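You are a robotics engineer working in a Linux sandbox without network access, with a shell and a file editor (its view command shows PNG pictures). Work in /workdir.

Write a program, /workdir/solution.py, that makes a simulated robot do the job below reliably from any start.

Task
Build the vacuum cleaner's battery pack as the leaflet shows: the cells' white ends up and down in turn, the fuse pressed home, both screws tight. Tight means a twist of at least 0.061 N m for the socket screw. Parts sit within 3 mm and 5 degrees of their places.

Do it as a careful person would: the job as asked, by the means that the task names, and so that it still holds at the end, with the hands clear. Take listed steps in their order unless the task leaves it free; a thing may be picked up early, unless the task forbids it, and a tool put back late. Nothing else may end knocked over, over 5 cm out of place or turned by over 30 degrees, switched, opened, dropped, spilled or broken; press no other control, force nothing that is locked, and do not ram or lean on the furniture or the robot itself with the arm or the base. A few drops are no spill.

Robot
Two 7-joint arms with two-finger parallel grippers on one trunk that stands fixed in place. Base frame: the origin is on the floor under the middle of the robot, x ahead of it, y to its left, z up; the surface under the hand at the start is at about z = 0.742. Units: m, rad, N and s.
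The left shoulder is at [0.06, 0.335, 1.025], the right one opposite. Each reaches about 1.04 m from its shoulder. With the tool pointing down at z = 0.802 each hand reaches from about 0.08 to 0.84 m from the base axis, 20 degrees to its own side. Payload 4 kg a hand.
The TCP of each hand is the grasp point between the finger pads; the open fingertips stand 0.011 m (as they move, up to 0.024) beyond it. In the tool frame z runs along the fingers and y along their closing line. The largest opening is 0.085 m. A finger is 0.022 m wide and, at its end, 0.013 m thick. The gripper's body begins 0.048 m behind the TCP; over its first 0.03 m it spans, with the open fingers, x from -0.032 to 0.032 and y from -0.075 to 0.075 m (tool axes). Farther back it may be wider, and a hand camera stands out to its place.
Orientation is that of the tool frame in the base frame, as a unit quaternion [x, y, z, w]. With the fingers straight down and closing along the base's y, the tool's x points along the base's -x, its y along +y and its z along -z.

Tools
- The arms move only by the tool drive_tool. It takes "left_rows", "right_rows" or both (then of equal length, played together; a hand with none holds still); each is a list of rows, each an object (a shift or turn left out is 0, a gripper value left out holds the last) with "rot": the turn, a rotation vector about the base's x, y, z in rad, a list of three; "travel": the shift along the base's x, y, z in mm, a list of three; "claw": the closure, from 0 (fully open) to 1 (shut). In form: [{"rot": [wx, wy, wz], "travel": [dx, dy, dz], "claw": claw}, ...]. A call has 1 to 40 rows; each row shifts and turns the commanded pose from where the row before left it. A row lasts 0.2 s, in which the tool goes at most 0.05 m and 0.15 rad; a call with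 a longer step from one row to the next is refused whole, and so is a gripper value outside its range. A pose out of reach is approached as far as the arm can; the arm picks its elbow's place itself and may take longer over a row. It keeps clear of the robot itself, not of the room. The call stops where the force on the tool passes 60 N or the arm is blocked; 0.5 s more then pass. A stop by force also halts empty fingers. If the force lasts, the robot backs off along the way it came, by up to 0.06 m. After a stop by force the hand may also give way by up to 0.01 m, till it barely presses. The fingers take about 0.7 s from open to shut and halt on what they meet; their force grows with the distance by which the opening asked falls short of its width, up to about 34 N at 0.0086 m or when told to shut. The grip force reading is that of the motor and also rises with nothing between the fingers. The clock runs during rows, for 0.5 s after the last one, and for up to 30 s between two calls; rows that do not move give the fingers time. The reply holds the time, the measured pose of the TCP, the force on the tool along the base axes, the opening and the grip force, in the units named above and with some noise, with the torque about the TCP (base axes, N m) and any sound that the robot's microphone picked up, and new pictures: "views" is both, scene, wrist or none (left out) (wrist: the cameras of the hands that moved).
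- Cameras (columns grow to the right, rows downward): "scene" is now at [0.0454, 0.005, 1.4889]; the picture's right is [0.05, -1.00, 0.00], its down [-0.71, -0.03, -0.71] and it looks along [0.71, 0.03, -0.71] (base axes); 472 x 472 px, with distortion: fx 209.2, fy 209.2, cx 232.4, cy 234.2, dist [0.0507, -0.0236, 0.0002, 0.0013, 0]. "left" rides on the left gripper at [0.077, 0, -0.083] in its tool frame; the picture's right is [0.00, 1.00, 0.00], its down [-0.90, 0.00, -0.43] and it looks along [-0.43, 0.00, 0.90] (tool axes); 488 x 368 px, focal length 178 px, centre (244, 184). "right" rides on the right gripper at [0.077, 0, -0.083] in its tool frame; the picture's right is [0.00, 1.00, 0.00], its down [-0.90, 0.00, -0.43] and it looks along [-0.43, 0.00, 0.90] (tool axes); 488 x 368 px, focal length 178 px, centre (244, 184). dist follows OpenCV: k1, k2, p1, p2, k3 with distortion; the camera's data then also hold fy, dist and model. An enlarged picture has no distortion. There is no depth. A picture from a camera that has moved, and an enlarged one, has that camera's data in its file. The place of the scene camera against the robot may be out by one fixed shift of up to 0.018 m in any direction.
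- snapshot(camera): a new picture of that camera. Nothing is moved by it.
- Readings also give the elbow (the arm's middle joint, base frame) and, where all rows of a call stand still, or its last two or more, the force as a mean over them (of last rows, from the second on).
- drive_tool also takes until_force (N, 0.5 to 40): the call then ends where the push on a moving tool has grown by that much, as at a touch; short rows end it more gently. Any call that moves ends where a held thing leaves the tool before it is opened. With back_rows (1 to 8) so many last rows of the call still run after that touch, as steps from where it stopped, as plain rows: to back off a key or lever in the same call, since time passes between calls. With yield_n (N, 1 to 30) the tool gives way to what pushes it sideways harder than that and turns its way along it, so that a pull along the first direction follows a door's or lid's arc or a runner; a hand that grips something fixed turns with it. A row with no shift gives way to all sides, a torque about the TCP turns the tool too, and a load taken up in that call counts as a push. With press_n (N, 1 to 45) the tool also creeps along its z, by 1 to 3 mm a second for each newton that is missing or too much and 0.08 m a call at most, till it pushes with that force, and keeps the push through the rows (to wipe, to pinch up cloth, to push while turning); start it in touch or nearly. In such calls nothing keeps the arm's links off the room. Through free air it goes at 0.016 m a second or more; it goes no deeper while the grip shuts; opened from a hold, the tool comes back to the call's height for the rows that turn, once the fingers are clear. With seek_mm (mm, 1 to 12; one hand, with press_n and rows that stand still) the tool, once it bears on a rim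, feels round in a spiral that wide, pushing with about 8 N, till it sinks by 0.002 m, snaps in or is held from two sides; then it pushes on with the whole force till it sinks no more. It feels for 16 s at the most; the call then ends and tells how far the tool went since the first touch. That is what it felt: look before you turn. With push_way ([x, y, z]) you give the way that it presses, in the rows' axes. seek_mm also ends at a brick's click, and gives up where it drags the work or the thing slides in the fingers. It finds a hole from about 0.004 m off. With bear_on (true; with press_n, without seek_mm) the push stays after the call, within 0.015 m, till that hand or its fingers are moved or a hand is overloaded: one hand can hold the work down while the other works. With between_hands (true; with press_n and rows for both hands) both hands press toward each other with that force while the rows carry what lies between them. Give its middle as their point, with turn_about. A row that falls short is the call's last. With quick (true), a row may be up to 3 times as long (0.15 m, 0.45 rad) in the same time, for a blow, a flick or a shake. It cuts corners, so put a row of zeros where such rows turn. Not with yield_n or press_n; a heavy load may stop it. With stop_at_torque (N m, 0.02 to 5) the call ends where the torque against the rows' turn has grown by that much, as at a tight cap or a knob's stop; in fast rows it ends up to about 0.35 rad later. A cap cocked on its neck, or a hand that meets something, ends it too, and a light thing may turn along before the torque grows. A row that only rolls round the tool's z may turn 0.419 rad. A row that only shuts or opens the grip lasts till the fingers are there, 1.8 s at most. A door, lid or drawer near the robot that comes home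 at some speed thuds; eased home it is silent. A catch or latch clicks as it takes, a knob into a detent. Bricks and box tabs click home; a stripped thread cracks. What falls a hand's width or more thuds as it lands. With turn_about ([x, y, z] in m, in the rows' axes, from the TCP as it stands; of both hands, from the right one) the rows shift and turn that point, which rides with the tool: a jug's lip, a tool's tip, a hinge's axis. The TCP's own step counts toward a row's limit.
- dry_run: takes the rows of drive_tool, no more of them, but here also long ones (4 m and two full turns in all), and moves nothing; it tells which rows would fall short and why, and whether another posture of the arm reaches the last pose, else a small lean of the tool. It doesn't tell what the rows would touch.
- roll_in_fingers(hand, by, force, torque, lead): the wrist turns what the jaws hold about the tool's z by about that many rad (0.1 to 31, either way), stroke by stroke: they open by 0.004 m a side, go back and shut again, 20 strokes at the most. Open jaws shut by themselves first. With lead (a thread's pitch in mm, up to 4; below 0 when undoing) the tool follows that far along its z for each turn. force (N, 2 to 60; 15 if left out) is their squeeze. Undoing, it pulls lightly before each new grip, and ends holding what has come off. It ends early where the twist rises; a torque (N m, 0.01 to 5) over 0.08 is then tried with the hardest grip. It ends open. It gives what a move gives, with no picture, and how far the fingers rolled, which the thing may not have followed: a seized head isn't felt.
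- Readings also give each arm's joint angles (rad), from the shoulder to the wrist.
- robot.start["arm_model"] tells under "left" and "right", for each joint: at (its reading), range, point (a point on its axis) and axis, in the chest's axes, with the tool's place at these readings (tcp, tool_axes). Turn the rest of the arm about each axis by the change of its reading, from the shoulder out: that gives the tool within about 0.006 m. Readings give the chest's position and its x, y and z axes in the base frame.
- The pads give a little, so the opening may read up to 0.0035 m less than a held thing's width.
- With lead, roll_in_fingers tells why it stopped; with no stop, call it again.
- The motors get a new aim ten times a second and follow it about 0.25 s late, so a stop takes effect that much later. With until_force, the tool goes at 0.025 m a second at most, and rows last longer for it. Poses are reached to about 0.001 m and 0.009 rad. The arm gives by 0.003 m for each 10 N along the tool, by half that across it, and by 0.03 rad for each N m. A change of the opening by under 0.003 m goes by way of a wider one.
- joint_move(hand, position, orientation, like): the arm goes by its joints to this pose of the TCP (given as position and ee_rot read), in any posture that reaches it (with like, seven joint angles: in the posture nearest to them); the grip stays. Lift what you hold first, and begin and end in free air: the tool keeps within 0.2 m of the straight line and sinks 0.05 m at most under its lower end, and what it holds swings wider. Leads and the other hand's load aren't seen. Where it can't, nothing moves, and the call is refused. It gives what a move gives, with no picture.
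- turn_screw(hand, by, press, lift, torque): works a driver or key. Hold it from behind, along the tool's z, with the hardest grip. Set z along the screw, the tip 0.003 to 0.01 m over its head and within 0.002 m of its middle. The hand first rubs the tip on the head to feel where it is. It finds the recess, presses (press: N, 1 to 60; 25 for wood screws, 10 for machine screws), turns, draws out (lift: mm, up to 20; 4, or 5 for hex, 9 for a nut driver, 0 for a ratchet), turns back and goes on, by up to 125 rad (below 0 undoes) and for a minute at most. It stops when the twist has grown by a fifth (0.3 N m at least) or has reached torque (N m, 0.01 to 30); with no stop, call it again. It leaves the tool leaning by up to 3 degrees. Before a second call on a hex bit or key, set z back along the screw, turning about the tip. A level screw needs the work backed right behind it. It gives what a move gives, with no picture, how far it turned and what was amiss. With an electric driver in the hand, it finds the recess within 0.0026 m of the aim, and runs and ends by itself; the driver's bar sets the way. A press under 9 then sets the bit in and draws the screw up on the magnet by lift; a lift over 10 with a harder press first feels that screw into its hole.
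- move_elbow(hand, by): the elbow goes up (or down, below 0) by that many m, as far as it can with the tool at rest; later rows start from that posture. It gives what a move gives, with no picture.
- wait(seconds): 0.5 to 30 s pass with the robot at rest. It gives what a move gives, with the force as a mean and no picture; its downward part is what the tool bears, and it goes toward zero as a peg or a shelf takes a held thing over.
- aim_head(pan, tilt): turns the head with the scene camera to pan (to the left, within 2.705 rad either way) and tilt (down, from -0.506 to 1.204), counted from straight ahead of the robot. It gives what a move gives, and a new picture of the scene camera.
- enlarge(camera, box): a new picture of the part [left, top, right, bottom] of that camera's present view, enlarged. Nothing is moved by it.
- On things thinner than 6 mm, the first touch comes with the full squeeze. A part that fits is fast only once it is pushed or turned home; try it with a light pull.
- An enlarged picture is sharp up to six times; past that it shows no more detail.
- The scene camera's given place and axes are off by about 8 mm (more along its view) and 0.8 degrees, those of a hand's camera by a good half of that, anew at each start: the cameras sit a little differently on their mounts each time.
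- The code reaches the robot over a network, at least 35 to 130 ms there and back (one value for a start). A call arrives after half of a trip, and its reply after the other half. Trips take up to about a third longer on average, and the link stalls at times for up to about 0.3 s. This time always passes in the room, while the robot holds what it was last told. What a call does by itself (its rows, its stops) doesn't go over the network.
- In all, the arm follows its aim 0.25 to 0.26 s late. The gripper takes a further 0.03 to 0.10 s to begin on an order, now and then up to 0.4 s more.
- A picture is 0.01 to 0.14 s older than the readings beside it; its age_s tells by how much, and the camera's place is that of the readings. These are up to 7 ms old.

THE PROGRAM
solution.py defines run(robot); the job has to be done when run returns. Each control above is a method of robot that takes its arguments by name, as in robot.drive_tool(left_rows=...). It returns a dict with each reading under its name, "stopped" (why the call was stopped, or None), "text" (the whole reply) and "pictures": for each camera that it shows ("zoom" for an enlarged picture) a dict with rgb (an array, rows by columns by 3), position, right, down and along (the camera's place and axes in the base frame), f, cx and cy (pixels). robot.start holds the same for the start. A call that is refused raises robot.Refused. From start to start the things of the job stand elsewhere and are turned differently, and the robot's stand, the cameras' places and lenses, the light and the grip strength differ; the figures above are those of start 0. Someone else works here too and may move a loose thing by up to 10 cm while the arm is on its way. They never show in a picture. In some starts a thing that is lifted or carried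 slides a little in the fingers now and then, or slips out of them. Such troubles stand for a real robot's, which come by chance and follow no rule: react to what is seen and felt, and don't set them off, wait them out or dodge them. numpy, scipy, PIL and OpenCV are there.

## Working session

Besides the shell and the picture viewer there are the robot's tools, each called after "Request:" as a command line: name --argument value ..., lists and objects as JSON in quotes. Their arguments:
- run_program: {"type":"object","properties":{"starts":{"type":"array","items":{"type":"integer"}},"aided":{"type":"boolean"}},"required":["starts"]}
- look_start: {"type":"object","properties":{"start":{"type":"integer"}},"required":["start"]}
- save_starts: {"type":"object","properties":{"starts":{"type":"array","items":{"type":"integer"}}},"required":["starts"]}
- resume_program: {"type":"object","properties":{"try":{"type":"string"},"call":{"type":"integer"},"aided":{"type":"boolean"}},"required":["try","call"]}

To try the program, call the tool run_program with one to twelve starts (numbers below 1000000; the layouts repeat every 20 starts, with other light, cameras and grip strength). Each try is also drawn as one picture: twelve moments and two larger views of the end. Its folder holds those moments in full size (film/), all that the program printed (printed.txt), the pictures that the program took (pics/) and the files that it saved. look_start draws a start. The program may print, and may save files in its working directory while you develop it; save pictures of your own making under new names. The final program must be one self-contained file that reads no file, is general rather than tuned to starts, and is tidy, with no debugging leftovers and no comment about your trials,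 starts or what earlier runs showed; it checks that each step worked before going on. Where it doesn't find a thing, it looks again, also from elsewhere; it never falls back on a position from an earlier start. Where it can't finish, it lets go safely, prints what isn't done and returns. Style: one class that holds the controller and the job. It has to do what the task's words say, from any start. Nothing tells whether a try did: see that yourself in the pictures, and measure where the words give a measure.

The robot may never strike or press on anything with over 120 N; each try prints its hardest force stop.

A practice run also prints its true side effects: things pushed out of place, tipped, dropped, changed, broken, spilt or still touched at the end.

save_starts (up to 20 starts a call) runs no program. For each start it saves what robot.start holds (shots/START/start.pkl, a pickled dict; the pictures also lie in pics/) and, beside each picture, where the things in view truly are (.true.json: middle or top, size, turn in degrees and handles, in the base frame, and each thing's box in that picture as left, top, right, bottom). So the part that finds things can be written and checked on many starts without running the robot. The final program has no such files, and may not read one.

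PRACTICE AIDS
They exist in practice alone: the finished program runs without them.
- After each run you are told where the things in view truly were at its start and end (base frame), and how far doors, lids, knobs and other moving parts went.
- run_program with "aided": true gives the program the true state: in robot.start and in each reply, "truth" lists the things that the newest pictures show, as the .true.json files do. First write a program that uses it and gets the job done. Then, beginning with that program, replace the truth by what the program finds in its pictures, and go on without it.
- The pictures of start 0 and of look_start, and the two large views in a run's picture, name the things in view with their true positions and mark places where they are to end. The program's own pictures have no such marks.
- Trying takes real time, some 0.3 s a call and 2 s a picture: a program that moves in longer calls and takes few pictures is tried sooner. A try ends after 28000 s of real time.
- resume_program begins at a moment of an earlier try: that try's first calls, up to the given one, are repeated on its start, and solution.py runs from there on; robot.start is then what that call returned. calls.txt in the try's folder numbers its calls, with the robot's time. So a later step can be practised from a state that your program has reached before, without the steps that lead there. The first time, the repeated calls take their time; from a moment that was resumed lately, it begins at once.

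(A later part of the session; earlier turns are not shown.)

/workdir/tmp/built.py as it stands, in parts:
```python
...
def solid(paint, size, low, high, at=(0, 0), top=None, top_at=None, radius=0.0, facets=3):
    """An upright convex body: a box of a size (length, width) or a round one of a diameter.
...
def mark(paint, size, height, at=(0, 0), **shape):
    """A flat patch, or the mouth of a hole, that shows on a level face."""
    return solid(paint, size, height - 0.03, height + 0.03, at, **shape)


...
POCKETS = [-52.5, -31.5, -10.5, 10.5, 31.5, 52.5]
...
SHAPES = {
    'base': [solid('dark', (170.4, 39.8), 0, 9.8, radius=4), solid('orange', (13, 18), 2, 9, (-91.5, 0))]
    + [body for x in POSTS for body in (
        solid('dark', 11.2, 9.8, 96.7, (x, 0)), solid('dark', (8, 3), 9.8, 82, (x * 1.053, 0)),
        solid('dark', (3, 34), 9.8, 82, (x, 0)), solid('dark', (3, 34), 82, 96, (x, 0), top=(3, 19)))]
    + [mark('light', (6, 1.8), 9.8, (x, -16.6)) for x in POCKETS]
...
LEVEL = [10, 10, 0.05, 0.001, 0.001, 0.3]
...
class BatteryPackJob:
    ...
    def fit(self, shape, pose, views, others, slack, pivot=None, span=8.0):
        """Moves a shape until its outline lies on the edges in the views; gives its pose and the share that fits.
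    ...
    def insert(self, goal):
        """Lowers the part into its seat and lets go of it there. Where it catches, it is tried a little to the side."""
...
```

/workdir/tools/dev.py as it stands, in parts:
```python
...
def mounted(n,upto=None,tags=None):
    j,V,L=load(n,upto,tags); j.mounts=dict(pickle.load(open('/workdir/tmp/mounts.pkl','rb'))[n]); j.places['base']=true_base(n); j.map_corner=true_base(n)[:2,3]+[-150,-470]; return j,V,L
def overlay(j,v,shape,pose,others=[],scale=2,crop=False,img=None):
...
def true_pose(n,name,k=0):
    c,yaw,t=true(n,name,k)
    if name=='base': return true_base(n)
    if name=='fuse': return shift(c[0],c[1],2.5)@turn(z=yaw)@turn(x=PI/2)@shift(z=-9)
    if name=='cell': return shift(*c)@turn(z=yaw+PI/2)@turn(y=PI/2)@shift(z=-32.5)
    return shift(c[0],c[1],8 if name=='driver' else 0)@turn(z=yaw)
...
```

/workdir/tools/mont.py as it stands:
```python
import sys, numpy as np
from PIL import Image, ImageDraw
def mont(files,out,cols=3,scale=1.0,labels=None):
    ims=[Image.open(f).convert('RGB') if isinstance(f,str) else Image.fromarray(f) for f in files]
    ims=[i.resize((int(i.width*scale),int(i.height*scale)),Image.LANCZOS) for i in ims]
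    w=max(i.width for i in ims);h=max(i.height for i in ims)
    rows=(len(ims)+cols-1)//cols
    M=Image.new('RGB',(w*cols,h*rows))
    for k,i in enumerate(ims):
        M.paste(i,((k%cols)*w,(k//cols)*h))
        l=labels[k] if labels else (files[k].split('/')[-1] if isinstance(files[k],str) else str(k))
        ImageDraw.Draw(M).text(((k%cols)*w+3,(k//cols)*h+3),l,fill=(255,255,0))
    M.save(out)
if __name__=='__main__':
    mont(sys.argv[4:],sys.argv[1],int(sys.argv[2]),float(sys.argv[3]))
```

View /workdir/tmp/a.png

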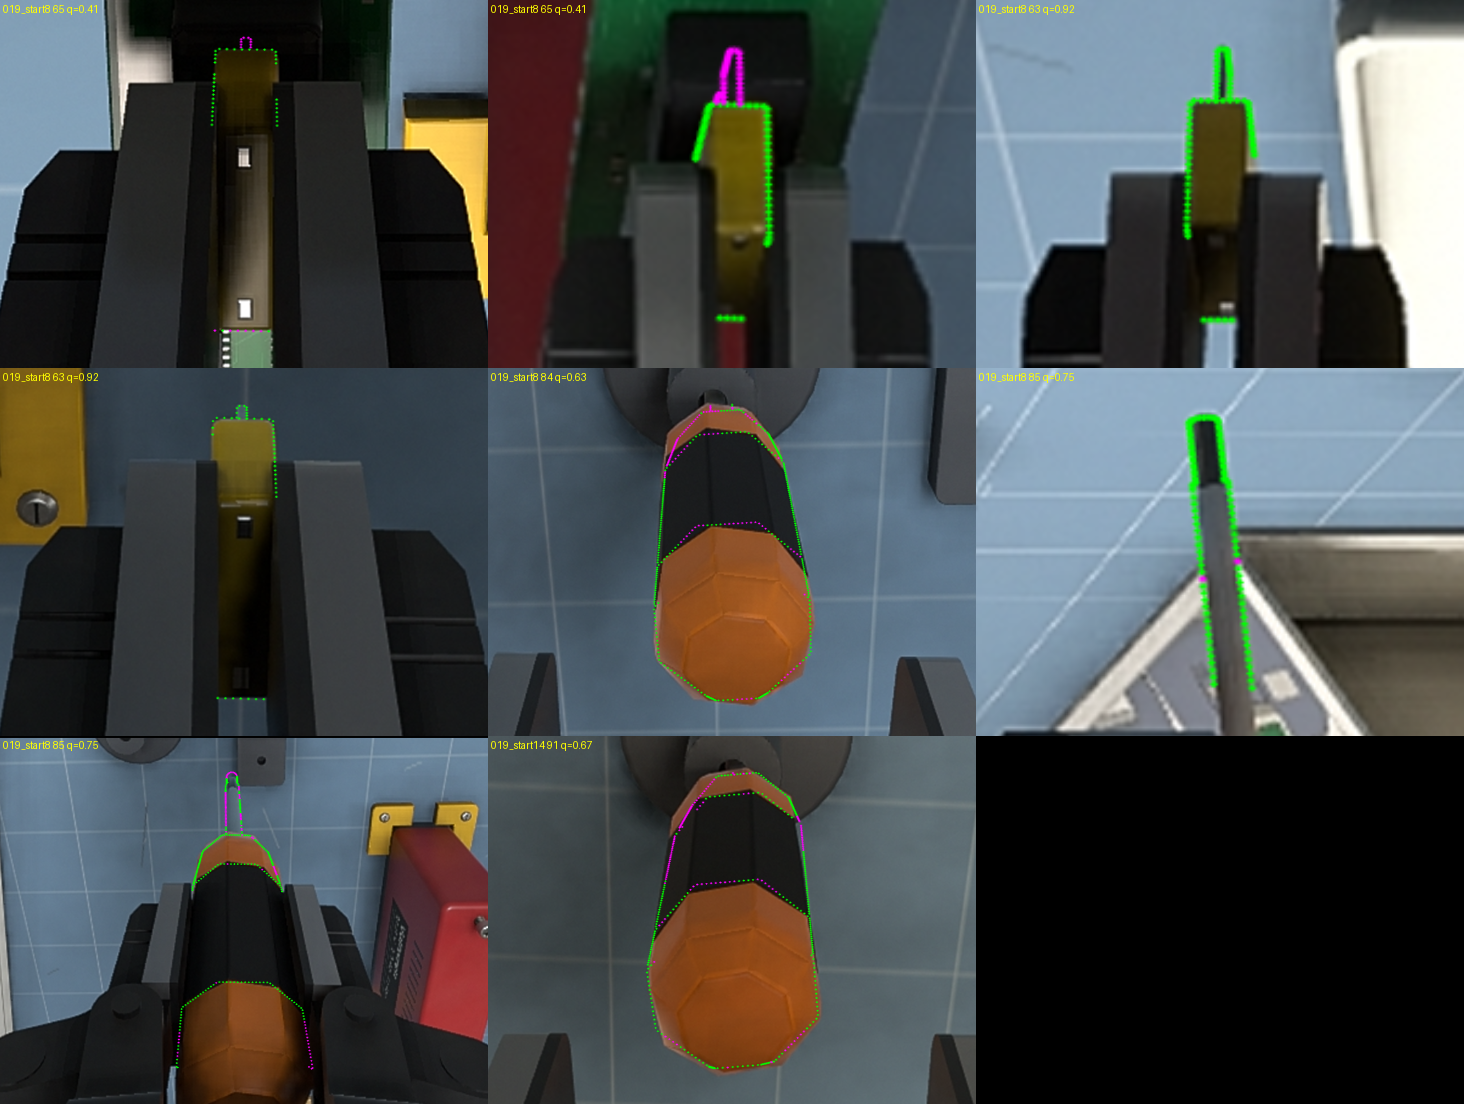

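```bash
cd /workdir && cat > tmp/u4.py <<'EOF'
import sys; sys.path.insert(0,'/workdir/tools')
from dev import *
plain=[solid('dark', (130, 24.9), 0, 13, radius=3)]
ims=[]
for n in range(0,20):
    j,V,L=mounted(n,tags=['lower cell carrier']); V=V['lower cell carrier']; P=true_pose(n,'lower carrier'); out=[]
    SHAPES['lower carrier']=plain; P,q0=j.fit('lower carrier',P,V,[],LEVEL)
    for d,dx in ((19.5,0),(18.5,0),(19.5,10.5)):
        SHAPES['lower carrier']=plain+[mark('metal',d,13,(x+dx,0)) for x in POCKETS[:5 if dx else 6]]
        out.append([round(float(j.fit('lower carrier',P,v,[],LEVEL,span=2)[1]),2) for v in (V,V[:1],V[1:])])
    print(n,round(q0,2),out)
    SHAPES['lower carrier']=plain+[mark('metal',19.5,13,(x,0)) for x in POCKETS]
    if n%3==0: ims.append(overlay(j,V[0],'lower carrier',P,[],3,True))
mont(ims,'/workdir/tmp/a.png',4,.8)
EOF
timeout 500 python tmp/u4.py
```

```text
0 0.99 [[0.83, 0.86, 0.79], [0.8, 0.83, 0.76], [0.31, 0.32, 0.3]]
1 0.96 [[0.84, 0.87, 0.79], [0.8, 0.86, 0.77], [0.3, 0.32, 0.29]]
2 0.96 [[0.77, 0.8, 0.75], [0.77, 0.8, 0.71], [0.3, 0.31, 0.29]]
3 0.99 [[0.82, 0.86, 0.78], [0.78, 0.82, 0.75], [0.32, 0.32, 0.31]]
4 0.99 [[0.86, 0.9, 0.86], [0.8, 0.84, 0.85], [0.32, 0.34, 0.31]]
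5 0.99 [[0.91, 0.93, 0.9], [0.88, 0.86, 0.86], [0.34, 0.34, 0.31]]
6 0.99 [[0.85, 0.9, 0.81], [0.81, 0.86, 0.78], [0.33, 0.34, 0.32]]
7 0.98 [[0.75, 0.78, 0.71], [0.73, 0.75, 0.68], [0.3, 0.33, 0.28]]
8 0.99 [[0.89, 0.93, 0.87], [0.85, 0.88, 0.83], [0.33, 0.34, 0.31]]
9 0.98 [[0.79, 0.81, 0.76], [0.77, 0.78, 0.75], [0.32, 0.34, 0.29]]
10 0.91 [[0.68, 0.72, 0.67], [0.67, 0.7, 0.67], [0.29, 0.31, 0.27]]
11 0.7 [[0.61, 0.64, 0.58], [0.6, 0.6, 0.58], [0.34, 0.34, 0.35]]
12 0.98 [[0.82, 0.87, 0.77], [0.78, 0.81, 0.77], [0.33, 0.36, 0.29]]
13 0.77 [[0.82, 0.85, 0.78], [0.81, 0.83, 0.76], [0.34, 0.35, 0.32]]
14 0.99 [[0.89, 0.93, 0.86], [0.85, 0.87, 0.82], [0.34, 0.35, 0.32]]
15 0.75 [[0.82, 0.84, 0.78], [0.77, 0.81, 0.75], [0.34, 0.37, 0.31]]
16 0.96 [[0.84, 0.86, 0.8], [0.81, 0.84, 0.78], [0.32, 0.31, 0.32]]
17 0.97 [[0.83, 0.86, 0.8], [0.82, 0.84, 0.77], [0.3, 0.31, 0.31]]
18 0.99 [[0.81, 0.85, 0.76], [0.78, 0.83, 0.75], [0.32, 0.34, 0.3]]
19 0.99 [[0.9, 0.95, 0.86], [0.84, 0.87, 0.8], [0.35, 0.38, 0.33]]
```

View /workdir/tmp/a.png

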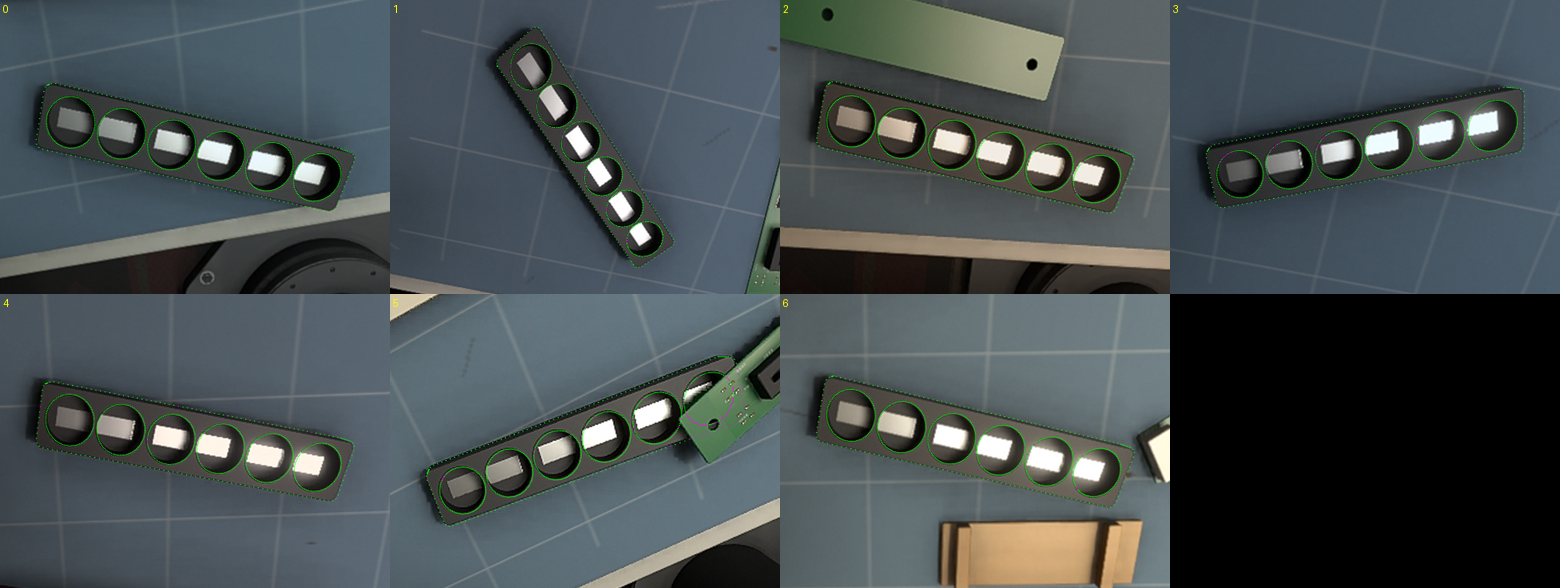

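```bash
cd /workdir && ls && wc -l src/* tools/* && cat src/a_head* src/b_parts*
```

```text
data
exp
pics
runs
shots
solution.py
src
start0
tmp
tools
  186 src/a_head.py
  122 src/b_parts.py
  166 src/c_motion.py
  319 src/d_vision.py
  107 src/e_plan.py
  165 src/f_handle.py
  114 src/g_job.py
   35 tools/base.py
   27 tools/bench.py
    5 tools/build.sh
   75 tools/cal0.py
   76 tools/dev.py
   49 tools/dims.py
   38 tools/meas.py
   24 tools/mock.py
   15 tools/mont.py
    8 tools/show.py
    2 tools/sub.py
   69 tools/z_dev.py
 1602 total
"""Builds the vacuum cleaner's battery pack with two arms.

Lengths are in mm and heights count from the work mat. Poses are 4 x 4 matrices.
A part's own frame has x along its length and z up, with the origin under its middle.
"""
import itertools
import math
from types import SimpleNamespace

import cv2
import numpy as np
from numpy.linalg import inv, norm
from scipy.spatial.transform import Rotation

PI = math.pi
HANDS = ('left', 'right')
OTHER = {'left': 'right', 'right': 'left'}
SIDE = {'left': 1, 'right': -1}
Setback = RuntimeError


def shift(x=0.0, y=0.0, z=0.0):
    pose = np.eye(4)
    pose[:3, 3] = x, y, z
    return pose


def turn(x=0.0, y=0.0, z=0.0):
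    pose = np.eye(4)
    pose[:3, :3] = Rotation.from_rotvec([x, y, z]).as_matrix()
    return pose


def carry(pose, points):
    """The points, given in the frame of the pose, in the frame that the pose is given in."""
    return np.asarray(points, float) @ pose[:3, :3].T + pose[:3, 3]


def step_between(start, goal):
    """The shift and the rotation vector that lead from one pose to another."""
    return goal[:3, 3] - start[:3, 3], Rotation.from_matrix(goal[:3, :3] @ start[:3, :3].T).as_rotvec()


def turned_in_place(pose, rotation):
    return shift(*pose[:3, 3]) @ turn(*rotation) @ shift(*-pose[:3, 3]) @ pose


def wrap(angle):
    return (angle + PI) % (2 * PI) - PI


def unit(vectors):
    return vectors / (norm(vectors, axis=-1, keepdims=True) + 1e-12)


def swing(source, target):
    """The shortest rotation vector that turns one direction into another."""
    axis = np.cross(source, target)
    return unit(axis) * math.atan2(norm(axis), np.dot(source, target))


def penalty(value, easy, limit):
    """A cost that is nothing up to the easy value, grows towards the limit and is endless past it."""
    share = (value - easy) / (limit - easy)
    return math.inf if share > 1 else 5 * max(share, 0) ** 2


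def ways(count):
    """That many turns about z, evenly spread."""
    return [turn(z=2 * PI * index / count) for index in range(count)]


def kind(name):
    return name.rstrip(' 123456')


def tip_length(opening):
    """How far the fingertips stand beyond the TCP."""
    return 24 - (opening / 2 - 5) ** 2 / 108


def solid(paint, size, low, high, at=(0, 0), top=None, top_at=None, radius=0.0, facets=3):
    """An upright convex body: a box of a size (length, width) or a round one of a diameter.

    Its top may have another size and middle. It keeps its face planes, and points along its edges
    with their directions and the normals of the two faces that meet there.
    """
    rings = []
    for measure, middle, height in ((size, at, low), (top or size, top_at or at, high)):
        round_body = np.isscalar(measure)
        half = np.broadcast_to(measure, 2) / 2
        corner = half[0] if round_body else radius
        count = 2 * facets if round_body else facets if radius else 1
        angles = (np.arange(4 * count) + 0.5) * PI / 2 / count
        ways = np.stack([np.cos(angles), np.sin(angles)], 1)
        ring = middle + np.sign(ways) * (half - corner) + ways * corner / math.cos(PI / 4 / count)
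        rings.append(np.column_stack([ring, np.full(len(ring), height)]))
    bottom, crown = rings
    walls = unit(np.cross(np.roll(bottom, -1, 0) - bottom, crown - bottom))
    up = np.tile([0.0, 0.0, 1.0], (len(walls), 1))
    starts = np.vstack([bottom, crown, bottom])
    runs = np.vstack([np.roll(bottom, -1, 0), np.roll(crown, -1, 0), crown]) - starts
    faces = np.stack([np.vstack([walls] * 3), np.vstack([-up, up, np.roll(walls, 1, 0)])], 1)
    lengths = norm(runs, axis=1)
    counts = np.round(lengths / (0.4 + 0.012 * max(np.max(size), high - low))).astype(int)
    counts[:2 * len(walls)] = np.maximum(counts[:2 * len(walls)], 1)
    edge = np.repeat(np.arange(len(runs)), counts)
    share = np.concatenate([(np.arange(n) + 0.5) / n for n in counts if n])
    return SimpleNamespace(
        paint=paint, corners=np.vstack(rings), normals=np.vstack([walls, [[0, 0, -1], [0, 0, 1]]]),
        offsets=np.r_[(walls * bottom).sum(1), -low, high],
        points=starts[edge] + share[:, None] * runs[edge], directions=unit(runs)[edge], faces=faces[edge])


def mark(paint, size, height, at=(0, 0), **shape):
    """A flat patch, or the mouth of a hole, that shows on a level face."""
    return solid(paint, size, height - 0.03, height + 0.03, at, **shape)


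def placed(solids, pose):
    turned = pose[:3, :3].T
    return [SimpleNamespace(paint=body.paint, corners=carry(pose, body.corners), normals=body.normals @ turned,
                            offsets=body.offsets + body.normals @ turned @ pose[:3, 3], points=carry(pose, body.points),
                            directions=body.directions @ turned, faces=body.faces @ turned) for body in solids]


def corners(solids):
    return np.vstack([body.corners for body in solids])


def gap(solids, points):
    """How far each point lies outside of the solids; below zero where it is inside."""
    return np.min([(points @ body.normals.T - body.offsets).max(1) for body in solids], axis=0)


def cloud(solids):
    """Points that are spread over the faces of the solids."""
    points = [corners(solids)]
    for body in solids:
        low, high = body.corners.min(0), body.corners.max(0)
        pitch = max(high - low) / 8
        steps = [np.linspace(start, end, int((end - start) / pitch) + 2) for start, end in zip(low, high)]
        grid = np.stack(np.meshgrid(*steps), -1).reshape(-1, 3)
        points.append(grid[np.abs(gap([body], grid) + pitch / 2) < pitch / 2 + 0.01])
    return np.vstack(points)


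def gripper(opening):
    """The solids of a hand, in its tool frame."""
    tip, pad = tip_length(opening), opening / 2
    solids = [solid('dark', (128, 90), -260, -135, (26, 0), radius=25), solid('dark', (30, 26), -115, -81, (83, 0)),
              solid('dark', (92, 76), -200, -83, (-8, 0), radius=20), solid('dark', (64, 84), -100, -48)]
    for side in (-1, 1):
        solids += [solid('dark', (22, 13), tip - 37, tip, (0, side * (pad + 6.5))),
                   solid('dark', (39, 50), -48, tip - 37, (0, side * 50), top=(27, 25), top_at=(0, side * (pad + 12.5))),
                   solid('dark', (39, 50), -95, -48, (0, side * 50))]
    return solids


def cast(solids, origins, directions):
    """For each ray, the index of the first solid that it meets (-1 if none) and how far along."""
    first, reach = np.full(len(directions), -1), np.full(len(directions), np.inf)
    for index, body in enumerate(solids):
        rate = directions @ body.normals.T + 1e-12
        along = (body.offsets - origins @ body.normals.T) / rate
        enter = np.where(rate < 0, along, -np.inf).max(1)
        hit = (enter < np.where(rate > 0, along, np.inf).min(1)) & (enter < reach) & (enter > 0)
        first[hit], reach[hit] = index, enter[hit]
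    return first, reach


def sample(image, pixels):
    """The image at these pixels (an array with two leading axes); zero outside of it."""
    pixels = pixels.astype(np.float32)
    return cv2.remap(image, pixels[..., 0], pixels[..., 1], cv2.INTER_LINEAR)


DOWN = turn(y=PI)
CAMERA_MOUNT = shift(77, 0, -83.3) @ turn(y=-0.4444) @ turn(z=PI / 2)
FOCAL_LENGTH = 178.5
PICTURE_SIZE = np.array([488, 368])
CLEAR_OF_FINGERS = [101, 0, 387, 215]
FULL_OPENING = 85.2
UPPER_ARM, FOREARM, WRIST_LENGTH = 421, 314, 310
GRID_PITCH = 50
STAGE = 60

POCKETS = [-52.5, -31.5, -10.5, 10.5, 31.5, 52.5]
POSTS = [-75, 75]
PEGS = [-46, 36]
FUSE_SLOT = -14
CELLS = [f'cell {number}' for number in (1, 3, 5, 2, 4, 6)]
SCREWS = ['screw 1', 'screw 2']
CORNERS = list(itertools.product((-1, 1), repeat=2))

SHAPES = {
    'base': [solid('dark', (170.4, 39.8), 0, 9.8, radius=4), solid('orange', (13, 18), 2, 9, (-91.5, 0))]
    + [body for x in POSTS for body in (
        solid('dark', 11.2, 9.8, 96.7, (x, 0)), solid('dark', (8, 3), 9.8, 82, (x * 1.053, 0)),
        solid('dark', (3, 34), 9.8, 82, (x, 0)), solid('dark', (3, 34), 82, 96, (x, 0), top=(3, 19)))]
    + [mark('light', (6, 1.8), 9.8, (x, -16.6)) for x in POCKETS]
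    + [mark('light', (1.8, 6), 9.8, (x, -16.6)) for x in POCKETS[::2]],
    'jig': [solid('yellow', (36.5, 13.3), 0, 7, (80.25 * x, 27.35 * y)) for x, y in CORNERS]
    + [solid('yellow', (12.8, 24), 0, 7, (92.1 * x, 22 * y)) for x, y in CORNERS],
    'lower carrier': [solid('dark', (130, 24.9), 0, 13, radius=3)],
    'upper carrier': [solid('light', (130, 24.7), 0, 10.3, radius=3), mark('red', (7.2, 23.8), 10.3, (-60.2, 0))]
    + [solid('metal', 3, 10.3, 17, (x, 0)) for x in PEGS],
    'board': [solid('green', (111.4, 23.7), 0, 1.6), solid('light', (11.7, 19.8), 1.6, 9.6, (49.2, 0)),
              solid('dark', (23.6, 11.4), 1.6, 8.6, (FUSE_SLOT, 0))]
    + [mark('metal', 4.2, z, (x, 0)) for x in PEGS for z in (0, 1.6)],
    'cell': [solid('blue', 17.7, 0, 50.3), solid('light', 17.7, 50.3, 65)],
    'fuse': [solid('yellow', (18.5, 4.8), 6, 17.7)] + [solid('metal', (5, 0.8), 0, 6, (x, 0)) for x in (-4.5, 4.5)],
    'hood': [solid('red', (170, 39.8), 0, 86.5, radius=4.8), solid('red', (170, 39.8), 86.5, 89, top=(167, 37), radius=4.8)]
    + [mark('metal', 5.2, 89, (x, 0)) for x in POSTS],
    'screw': [solid('metal', 8.4, 16, 21), solid('metal', 4.8, 0, 16), mark('light', 7.3, 21), mark('metal', 4.4, 21.05)],
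    'driver': [solid('dark', 23, 84.5, 125, facets=1), solid('orange', 19.2, 66, 84.5, top=23, facets=1),
               solid('orange', 23, 125, 138, facets=1), solid('orange', 23, 138, 145, top=15, facets=1),
               solid('metal', 5.2, 10, 66), solid('metal', 4.2, 0, 10)],
    'stand': [solid('dark', 58, 0, 8), solid('dark', 20, 8, 46)],
}

# The ways in which each thing may rest on the mat.
RESTING = {
    'base': [shift()], 'lower carrier': [shift()], 'upper carrier': [shift()], 'hood': [shift()],
    'board': [shift(), shift(z=13), shift(z=9.2) @ turn(x=PI)],
    'cell': [shift(-32.5, 0, 13) @ turn(y=PI / 2)],
    'fuse': [shift(0, 9, 2.5) @ turn(x=PI / 2)],
    'screw': [shift()],
    'driver': [shift(z=8)], 'stand': [shift()], 'jig': [shift()],
}

# Each colour: paint, log red/green, log blue/green, log brightness against the mat, spread of hue and of brightness.
COLOURS = [
    ('mat', -0.19, 0.15, -0.1, 0.035, 0.5), ('mat', -0.13, 0.10, 0.25, 0.03, 0.25),
    ('dark', 0.0, 0.03, -0.9, 0.05, 0.5), ('light', 0.0, -0.03, 0.55, 0.05, 0.3),
    ('light', -0.05, 0.03, 0.85, 0.08, 0.15),
    ('green', -0.69, -0.41, -0.2, 0.15, 0.5), ('green', -0.3, -0.2, 0.2, 0.07, 0.4),
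    ('blue', -0.6, 0.55, -0.2, 0.15, 0.5), ('tan', 0.17, -0.28, 0.2, 0.06, 0.4),
    ('yellow', 0.18, -1.05, 0.25, 0.17, 0.4), ('yellow', 0.1, -0.6, 0.6, 0.1, 0.3), ('yellow', 0.05, -0.32, 0.7, 0.06, 0.15),
    ('red', 0.93, 0.01, -0.7, 0.16, 0.5), ('red', 0.4, 0.0, 0.0, 0.1, 0.5), ('orange', 0.52, -0.73, 0.0, 0.14, 0.5)]
PAINTS = sorted({colour[0] for colour in COLOURS})
MAP_PITCH = 2
WORK_AREA = np.array([[-170, -470], [370, 450]])
SYMMETRY = {'lower carrier': 2, 'hood': 2, 'fuse': 2, 'driver': 8, 'jig': 2, 'stand': 24, 'cell': 24, 'screw': 24}
PLACINGS = {'lower carrier': 2, 'hood': 2, 'fuse': 2, 'cell': 2, 'screw': 12}
BULKY = ['hood', 'board', 'upper carrier']
NUDGES = [(0, 0), (0, 0), (1.2, 0), (-1.2, 0), (0, 1.2), (0, -1.2), (0, 0)]
LEVEL = [10, 10, 0.05, 0.001, 0.001, 0.3]
TILTED = [10, 10, 8, 0.2, 0.2, 0.3]
IN_FINGERS = [3, 0.3, 6, 0.02, 0.1, 0.02]
IN_PACK = [2, 2, 0.3, 0.005, 0.005, 0.03]
GOOD_FIT = 0.58

# For each part: how far above its seat it first meets it, the force that it goes in with, how wide it may feel
# for its way in, and the point on which it is pressed home, with the force for that.
FITTING = {
    'lower carrier': (6, 6, 3, (0, 0, 13), 10),
    'cell': (11, 5, 3, None, 0),
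    'upper carrier': (7, 5, 0, (-5, 0, 10.3), 10),
    'board': (7, 4, 0, (FUSE_SLOT, 0, 8.6), 6),
    'fuse': (7, 14, 0, (0, 0, 17.7), 20),
    'hood': (88, 8, 3, (0, 0, 89), 12),
    'screw': (8, 3, 3, None, 0),
    'driver': (38, 5, 3, None, 0),
}


def grasps(shape, frame, tips, width, opening, offsets=(0,), tilts=(0, -10, 10, -20, 20), skews=(0,), around=1, cost=0):
    """Ways to hold a part, each with the tool's pose in the part's frame and a cost for a poor hold.

    The frame gives the tool's axes, and the fingertips reach to the point tips. The tool may move from there along
    its x, tilt about its closing line and stand at several angles around the part's z. It may also come in askew,
    to keep clear of something beside the part, which then squares up between the pads.
    """
    pad = np.mgrid[-10.5:11, 0:1, -36.5:0].reshape(3, -1).T + [0, width / 2 - 0.9, 0]
    solids = gripper(opening) + gripper(width)[4:]
    points, back, found = cloud(solids), shift(z=-tip_length(width)), []
    for way, offset, tilt, skew, flip in itertools.product(
            ways(2 * around)[:around], offsets, np.radians(tilts), np.radians(skews), ways(2)):
        end = way @ shift(*tips) @ frame @ shift(offset, 0, -11 * abs(math.sin(tilt))) @ turn(y=tilt) @ flip
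        area = (gap(SHAPES[shape], carry(end, pad)) < 0).sum() + 1e-3
        found.append(SimpleNamespace(
            pose=end @ back, entry=end @ turn(x=skew) @ back, width=width, opening=opening, solids=solids, points=points,
            cost=cost + 100 / area + abs(offset) / 12 + 8 * abs(tilt) + 50 * abs(skew)))
    return found


ALONG = (0, -15, 15, -30, 30, -45, 45)
SIDEWAYS = turn(y=PI / 2)
GRASPS = {
    'lower carrier': grasps('lower carrier', DOWN, (0, 0, 7), 24.9, 38, ALONG)
    + grasps('lower carrier', DOWN, (0, 0, 7), 24.9, 36, ALONG, (0,), (-10, 10)),
    'upper carrier': grasps('upper carrier', DOWN, (0, 0, 1.5), 24.7, 38, ALONG)
    + grasps('upper carrier', DOWN, (0, 0, 4), 24.7, 32, ALONG, (0,), (-7, 7)),
    'board': grasps('board', DOWN, (FUSE_SLOT, 0, 2.6), 11.4, 22)
    + grasps('board', DOWN, (FUSE_SLOT, 0, 3.5), 11.4, 20, tilts=(0,), skews=(-7, 7))
    + grasps('board', shift(), (25, 0, 5.6), 23.7, 34, (0, -8, 8)),
    'cell': grasps('cell', SIDEWAYS, (3, 0, 32.5), 17.7, 21.5, (-11, 11), (0, -10, 10))
    + grasps('cell', DOWN, (0, 0, 43), 17.7, 32, tilts=(0,)) + grasps('cell', shift(), (0, 0, 22), 17.7, 32, tilts=(0,)),
    'fuse': grasps('fuse', turn(z=-PI / 2) @ SIDEWAYS, (0, -1.7, 0), 18.5, 28, (0, -6, -12, -18), (0, -5, 5, -10, 10, -20, 20))
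    + grasps('fuse', turn(x=PI / 2), (0, -1.8, 8.85), 17.7, 27, tilts=(0,), cost=3)
    + grasps('fuse', DOWN, (0, 0, 12), 4.8, 16, tilts=(0,)),
    'hood': grasps('hood', DOWN, (0, 0, 62), 39.8, 56, (0, -20, 20, -40, 40), skews=(0, -7, 7)),
    'screw': grasps('screw', DOWN, (0, 0, 10), 8.4, 19, around=6),
    'driver': grasps('driver', DOWN, (0, 0, 90), 23, 42, tilts=(0,), around=4)
    + grasps('driver', DOWN, (0, 0, 103), 23, 42, tilts=(0,), around=4, cost=1)
    + grasps('driver', SIDEWAYS, (8, 0, 80), 23, 42, tilts=(20, 30), around=4, cost=5),
}
```

```bash
cd /workdir && cat src/c_motion*
```

```text
class BatteryPackJob:
    """Controls the robot through the whole job."""

    def __init__(self, robot):
        self.robot = robot
        self.readings = dict(robot.start)
        self.origin = np.array([0.0, 0.0, 742.0])
        self.mounts = {hand: CAMERA_MOUNT for hand in HANDS}
        self.reading_errors = {hand: [] for hand in HANDS}
        self.hues = {hand: np.zeros((160, 160)) for hand in HANDS}
        self.places = {}
        self.fitted = set()
        self.load = None
        self.failures = {}

    # ---- moving the arms ----

    def send(self, control, **arguments):
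        reply = getattr(self.robot, control)(**arguments)
        self.readings.update(reply)
        stop = reply['stopped'] or ''
        if any(words in stop for words in ('left the tool', 'passed its limit', 'was blocked')):
            raise Setback(stop)
        return reply

    def pose(self, hand):
        error = np.median(self.reading_errors[hand] or [np.zeros(3)], axis=0)
        pose = shift(*np.array(self.readings[hand + '_position']) * 1000 - error - self.origin)
        pose[:3, :3] = Rotation.from_quat(self.readings[hand + '_ee_rot']).as_matrix()
        return pose

    def opening(self, hand):
        return self.readings[hand + '_width'] * 1000

    def shoulder(self, hand):
        return np.array([60, 335 * SIDE[hand], 1025]) - self.origin

    def bearing(self, hand, point):
        """The direction in which a point lies from a shoulder."""
        x, y = np.asarray(point)[:2] - self.shoulder(hand)[:2]
        return math.atan2(y, x)

    def stretch(self, hand, pose):
        return norm(carry(pose, [0, 0, -WRIST_LENGTH]) - self.shoulder(hand))

    @staticmethod
    def lean_and_yaw(pose):
        lean = swing([0, 0, -1], pose[:3, 2])
        upright = turn(*-lean) @ pose
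        return lean, math.atan2(-upright[1, 0], -upright[0, 0])

    def wrist_angles(self, hand, pose):
        """How far the wrist is bent, and rolled from the middle of its range, at a pose with the elbow up."""
        way = carry(pose, [0, 0, -WRIST_LENGTH]) - self.shoulder(hand)
        reach = norm(way)
        drop = math.acos(np.clip((FOREARM ** 2 + reach ** 2 - UPPER_ARM ** 2) / (2 * FOREARM * reach), -1, 1))
        x, y, z = (math.cos(drop) * way / reach + math.sin(drop) * unit(way * way[2] - [0, 0, reach ** 2])) @ pose[:3, :3]
        return math.acos(z), math.atan2(y, x)

    def strain(self, hand, pose):
        """A cost for a pose near the limits of an arm."""
        stretch, (bend, twist) = self.stretch(hand, pose), self.wrist_angles(hand, pose)
        return (penalty(stretch, 690, 727) + penalty(stretch, 300, 258) + penalty(abs(twist), 2.3, 2.85)
                + penalty(bend, 0.4, 0.1) + penalty(bend, 1.8, 2.05))

    def hand_at(self, hand, point, twist=0.0):
        return shift(*point) @ turn(z=self.bearing(hand, point) + PI + twist) @ DOWN

    def within_reach(self, hand, pose):
        """The pose, leaned about the TCP as far as the arm needs to get there."""
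        bearing = self.bearing(hand, pose[:3, 3])
        outward = np.array([math.sin(bearing), -math.cos(bearing), 0]) * 0.02
        for _ in range(30):
            stretch = self.stretch(hand, pose)
            if 265 < stretch < 722:
                break
            pose = turned_in_place(pose, outward if stretch > 500 else -outward)
        return pose

    def drive(self, paths, step=45, opening=None, **options):
        """Leads the hands through their lists of poses; gives the reason for a stop."""
        rows = {hand: [] for hand in paths}
        for hand, path in paths.items():
            for start, goal in zip([self.pose(hand)] + path, path):
                travel, rotation = step_between(start, goal)
                count = math.ceil(max(norm(travel) / step, norm(rotation) / 0.145, 1e-6))
                rows[hand] += [{'travel': (travel / count).tolist(), 'rot': (rotation / count).tolist()}] * count
            if opening is not None:
                rows[hand][0] = dict(rows[hand][0], claw=max(0.0, 1 - opening / FULL_OPENING))
        length = max(map(len, rows.values()))
        for first in range(0, length, 40):
            part = {hand + '_rows': (rows[hand] + [{}] * length)[first:min(first + 40, length)] for hand in rows}
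            stop = self.send('drive_tool', **part, **options)['stopped']
            if stop:
                return stop
        return None

    def move(self, hand, *path, **options):
        return self.drive({hand: list(path)}, **options)

    def settle(self, hand, goal, tolerance=0.4):
        """Takes out what the friction in the joints has left of the way to the goal."""
        for _ in range(4):
            pose = self.pose(hand)
            travel, rotation = step_between(pose, goal)
            if norm(travel) < tolerance and norm(rotation) < tolerance / 50:
                return
            self.move(hand, shift(*travel * 0.8) @ turned_in_place(pose, rotation * 0.8))
        if norm(step_between(self.pose(hand), goal)[0]) > 4:
            raise Setback(f'the {hand} hand does not get to its place')

    def set_opening(self, hand, opening):
        self.send('drive_tool', **{hand + '_rows': [{'claw': max(0.0, 1 - opening / FULL_OPENING)}]})

    def raised(self, hand, pose):
        """The pose, lifted till the hand and its load pass over all that stands on the mat."""
        solids = gripper(FULL_OPENING) + gripper(0)
        if self.load and self.load.hand == hand:
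            solids += placed(SHAPES[kind(self.load.name)], self.load.pose)
        tallest = 110 if self.load and self.load.name == 'driver' else 153
        return shift(z=max(0, tallest + 25 - carry(pose, corners(solids))[:, 2].min())) @ pose

    def route(self, hand, goal):
        """Poses that lead up, across and to above the goal, with the wrist within its range."""
        start = self.pose(hand)
        (lean, yaw), (goal_lean, goal_yaw) = self.lean_and_yaw(start), self.lean_and_yaw(goal)
        sweep = self.wrist_angles(hand, goal)[1] + SIDE[hand] * self.readings[hand + '_joint angles'][6]
        sweep += self.bearing(hand, goal[:3, 3]) - self.bearing(hand, start[:3, 3])
        sweep += wrap(goal_yaw - yaw - sweep)
        way = goal[:3, 3] - start[:3, 3]
        path = []
        for share in np.linspace(0, 1, 2 + int(max(abs(sweep) / 0.58, norm(way) / 180))):
            pose = shift(*start[:3, 3] + share * way) @ turn(*lean + share * (goal_lean - lean)) @ turn(z=yaw + share * sweep)
            path.append(self.within_reach(hand, self.raised(hand, pose @ DOWN)))
        return path

    def travel(self, hand, goal, **options):
        self.move(hand, *self.route(hand, goal), goal, **options)

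    def feel(self, hand, goal, force=8, step=5):
        """Moves slowly towards the goal; tells whether the tool met something on the way."""
        return bool(self.move(hand, goal, step=step, until_force=force))

    def bear(self, hand, force, **options):
        """Has a hand that is in touch or nearly so push down with a force."""
        self.send('drive_tool', **{hand + '_rows': [{}] * 3}, press_n=force, push_way=[0, 0, -1], **options)

    def stand_by(self, hand, work=None):
        """Takes a hand to its own side, clear of where the other will work, and has it watch the base."""
        x, y = self.places['base'][:2, 3]
        room = 245 if work is None else max(245, SIDE[hand] * (work[1] - y) + 260)
        goal = shift(x - STAGE / 2, y + SIDE[hand] * room, 290) @ turn(z=-SIDE[hand] * PI / 2) @ DOWN @ turn(y=-0.75)
        travel, rotation = step_between(self.pose(hand), goal)
        if SIDE[hand] * travel[1] > 15 or work is None and norm(travel) + 100 * norm(rotation) > 30:
            self.travel(hand, goal)

    def untangle(self, hand):
        """Brings an arm that stands in an unusual posture into the one that the routes count on."""
        usual = np.array([0.0, 0.3, 0.0, 1.5, 0.0, 1.3, 0.0])
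        if np.abs(self.readings[hand + '_joint angles'] - usual)[:6].max() > 1.7:
            pose = self.hand_at(hand, [400, 335 * SIDE[hand], 380])
            self.move(hand, shift(*pose[:3, 3] - self.pose(hand)[:3, 3]) @ self.pose(hand))
            self.send('joint_move', hand=hand, position=((pose[:3, 3] + self.origin) / 1000).tolist(),
                      orientation=Rotation.from_matrix(pose[:3, :3]).as_quat().tolist(), like=usual.tolist())
```

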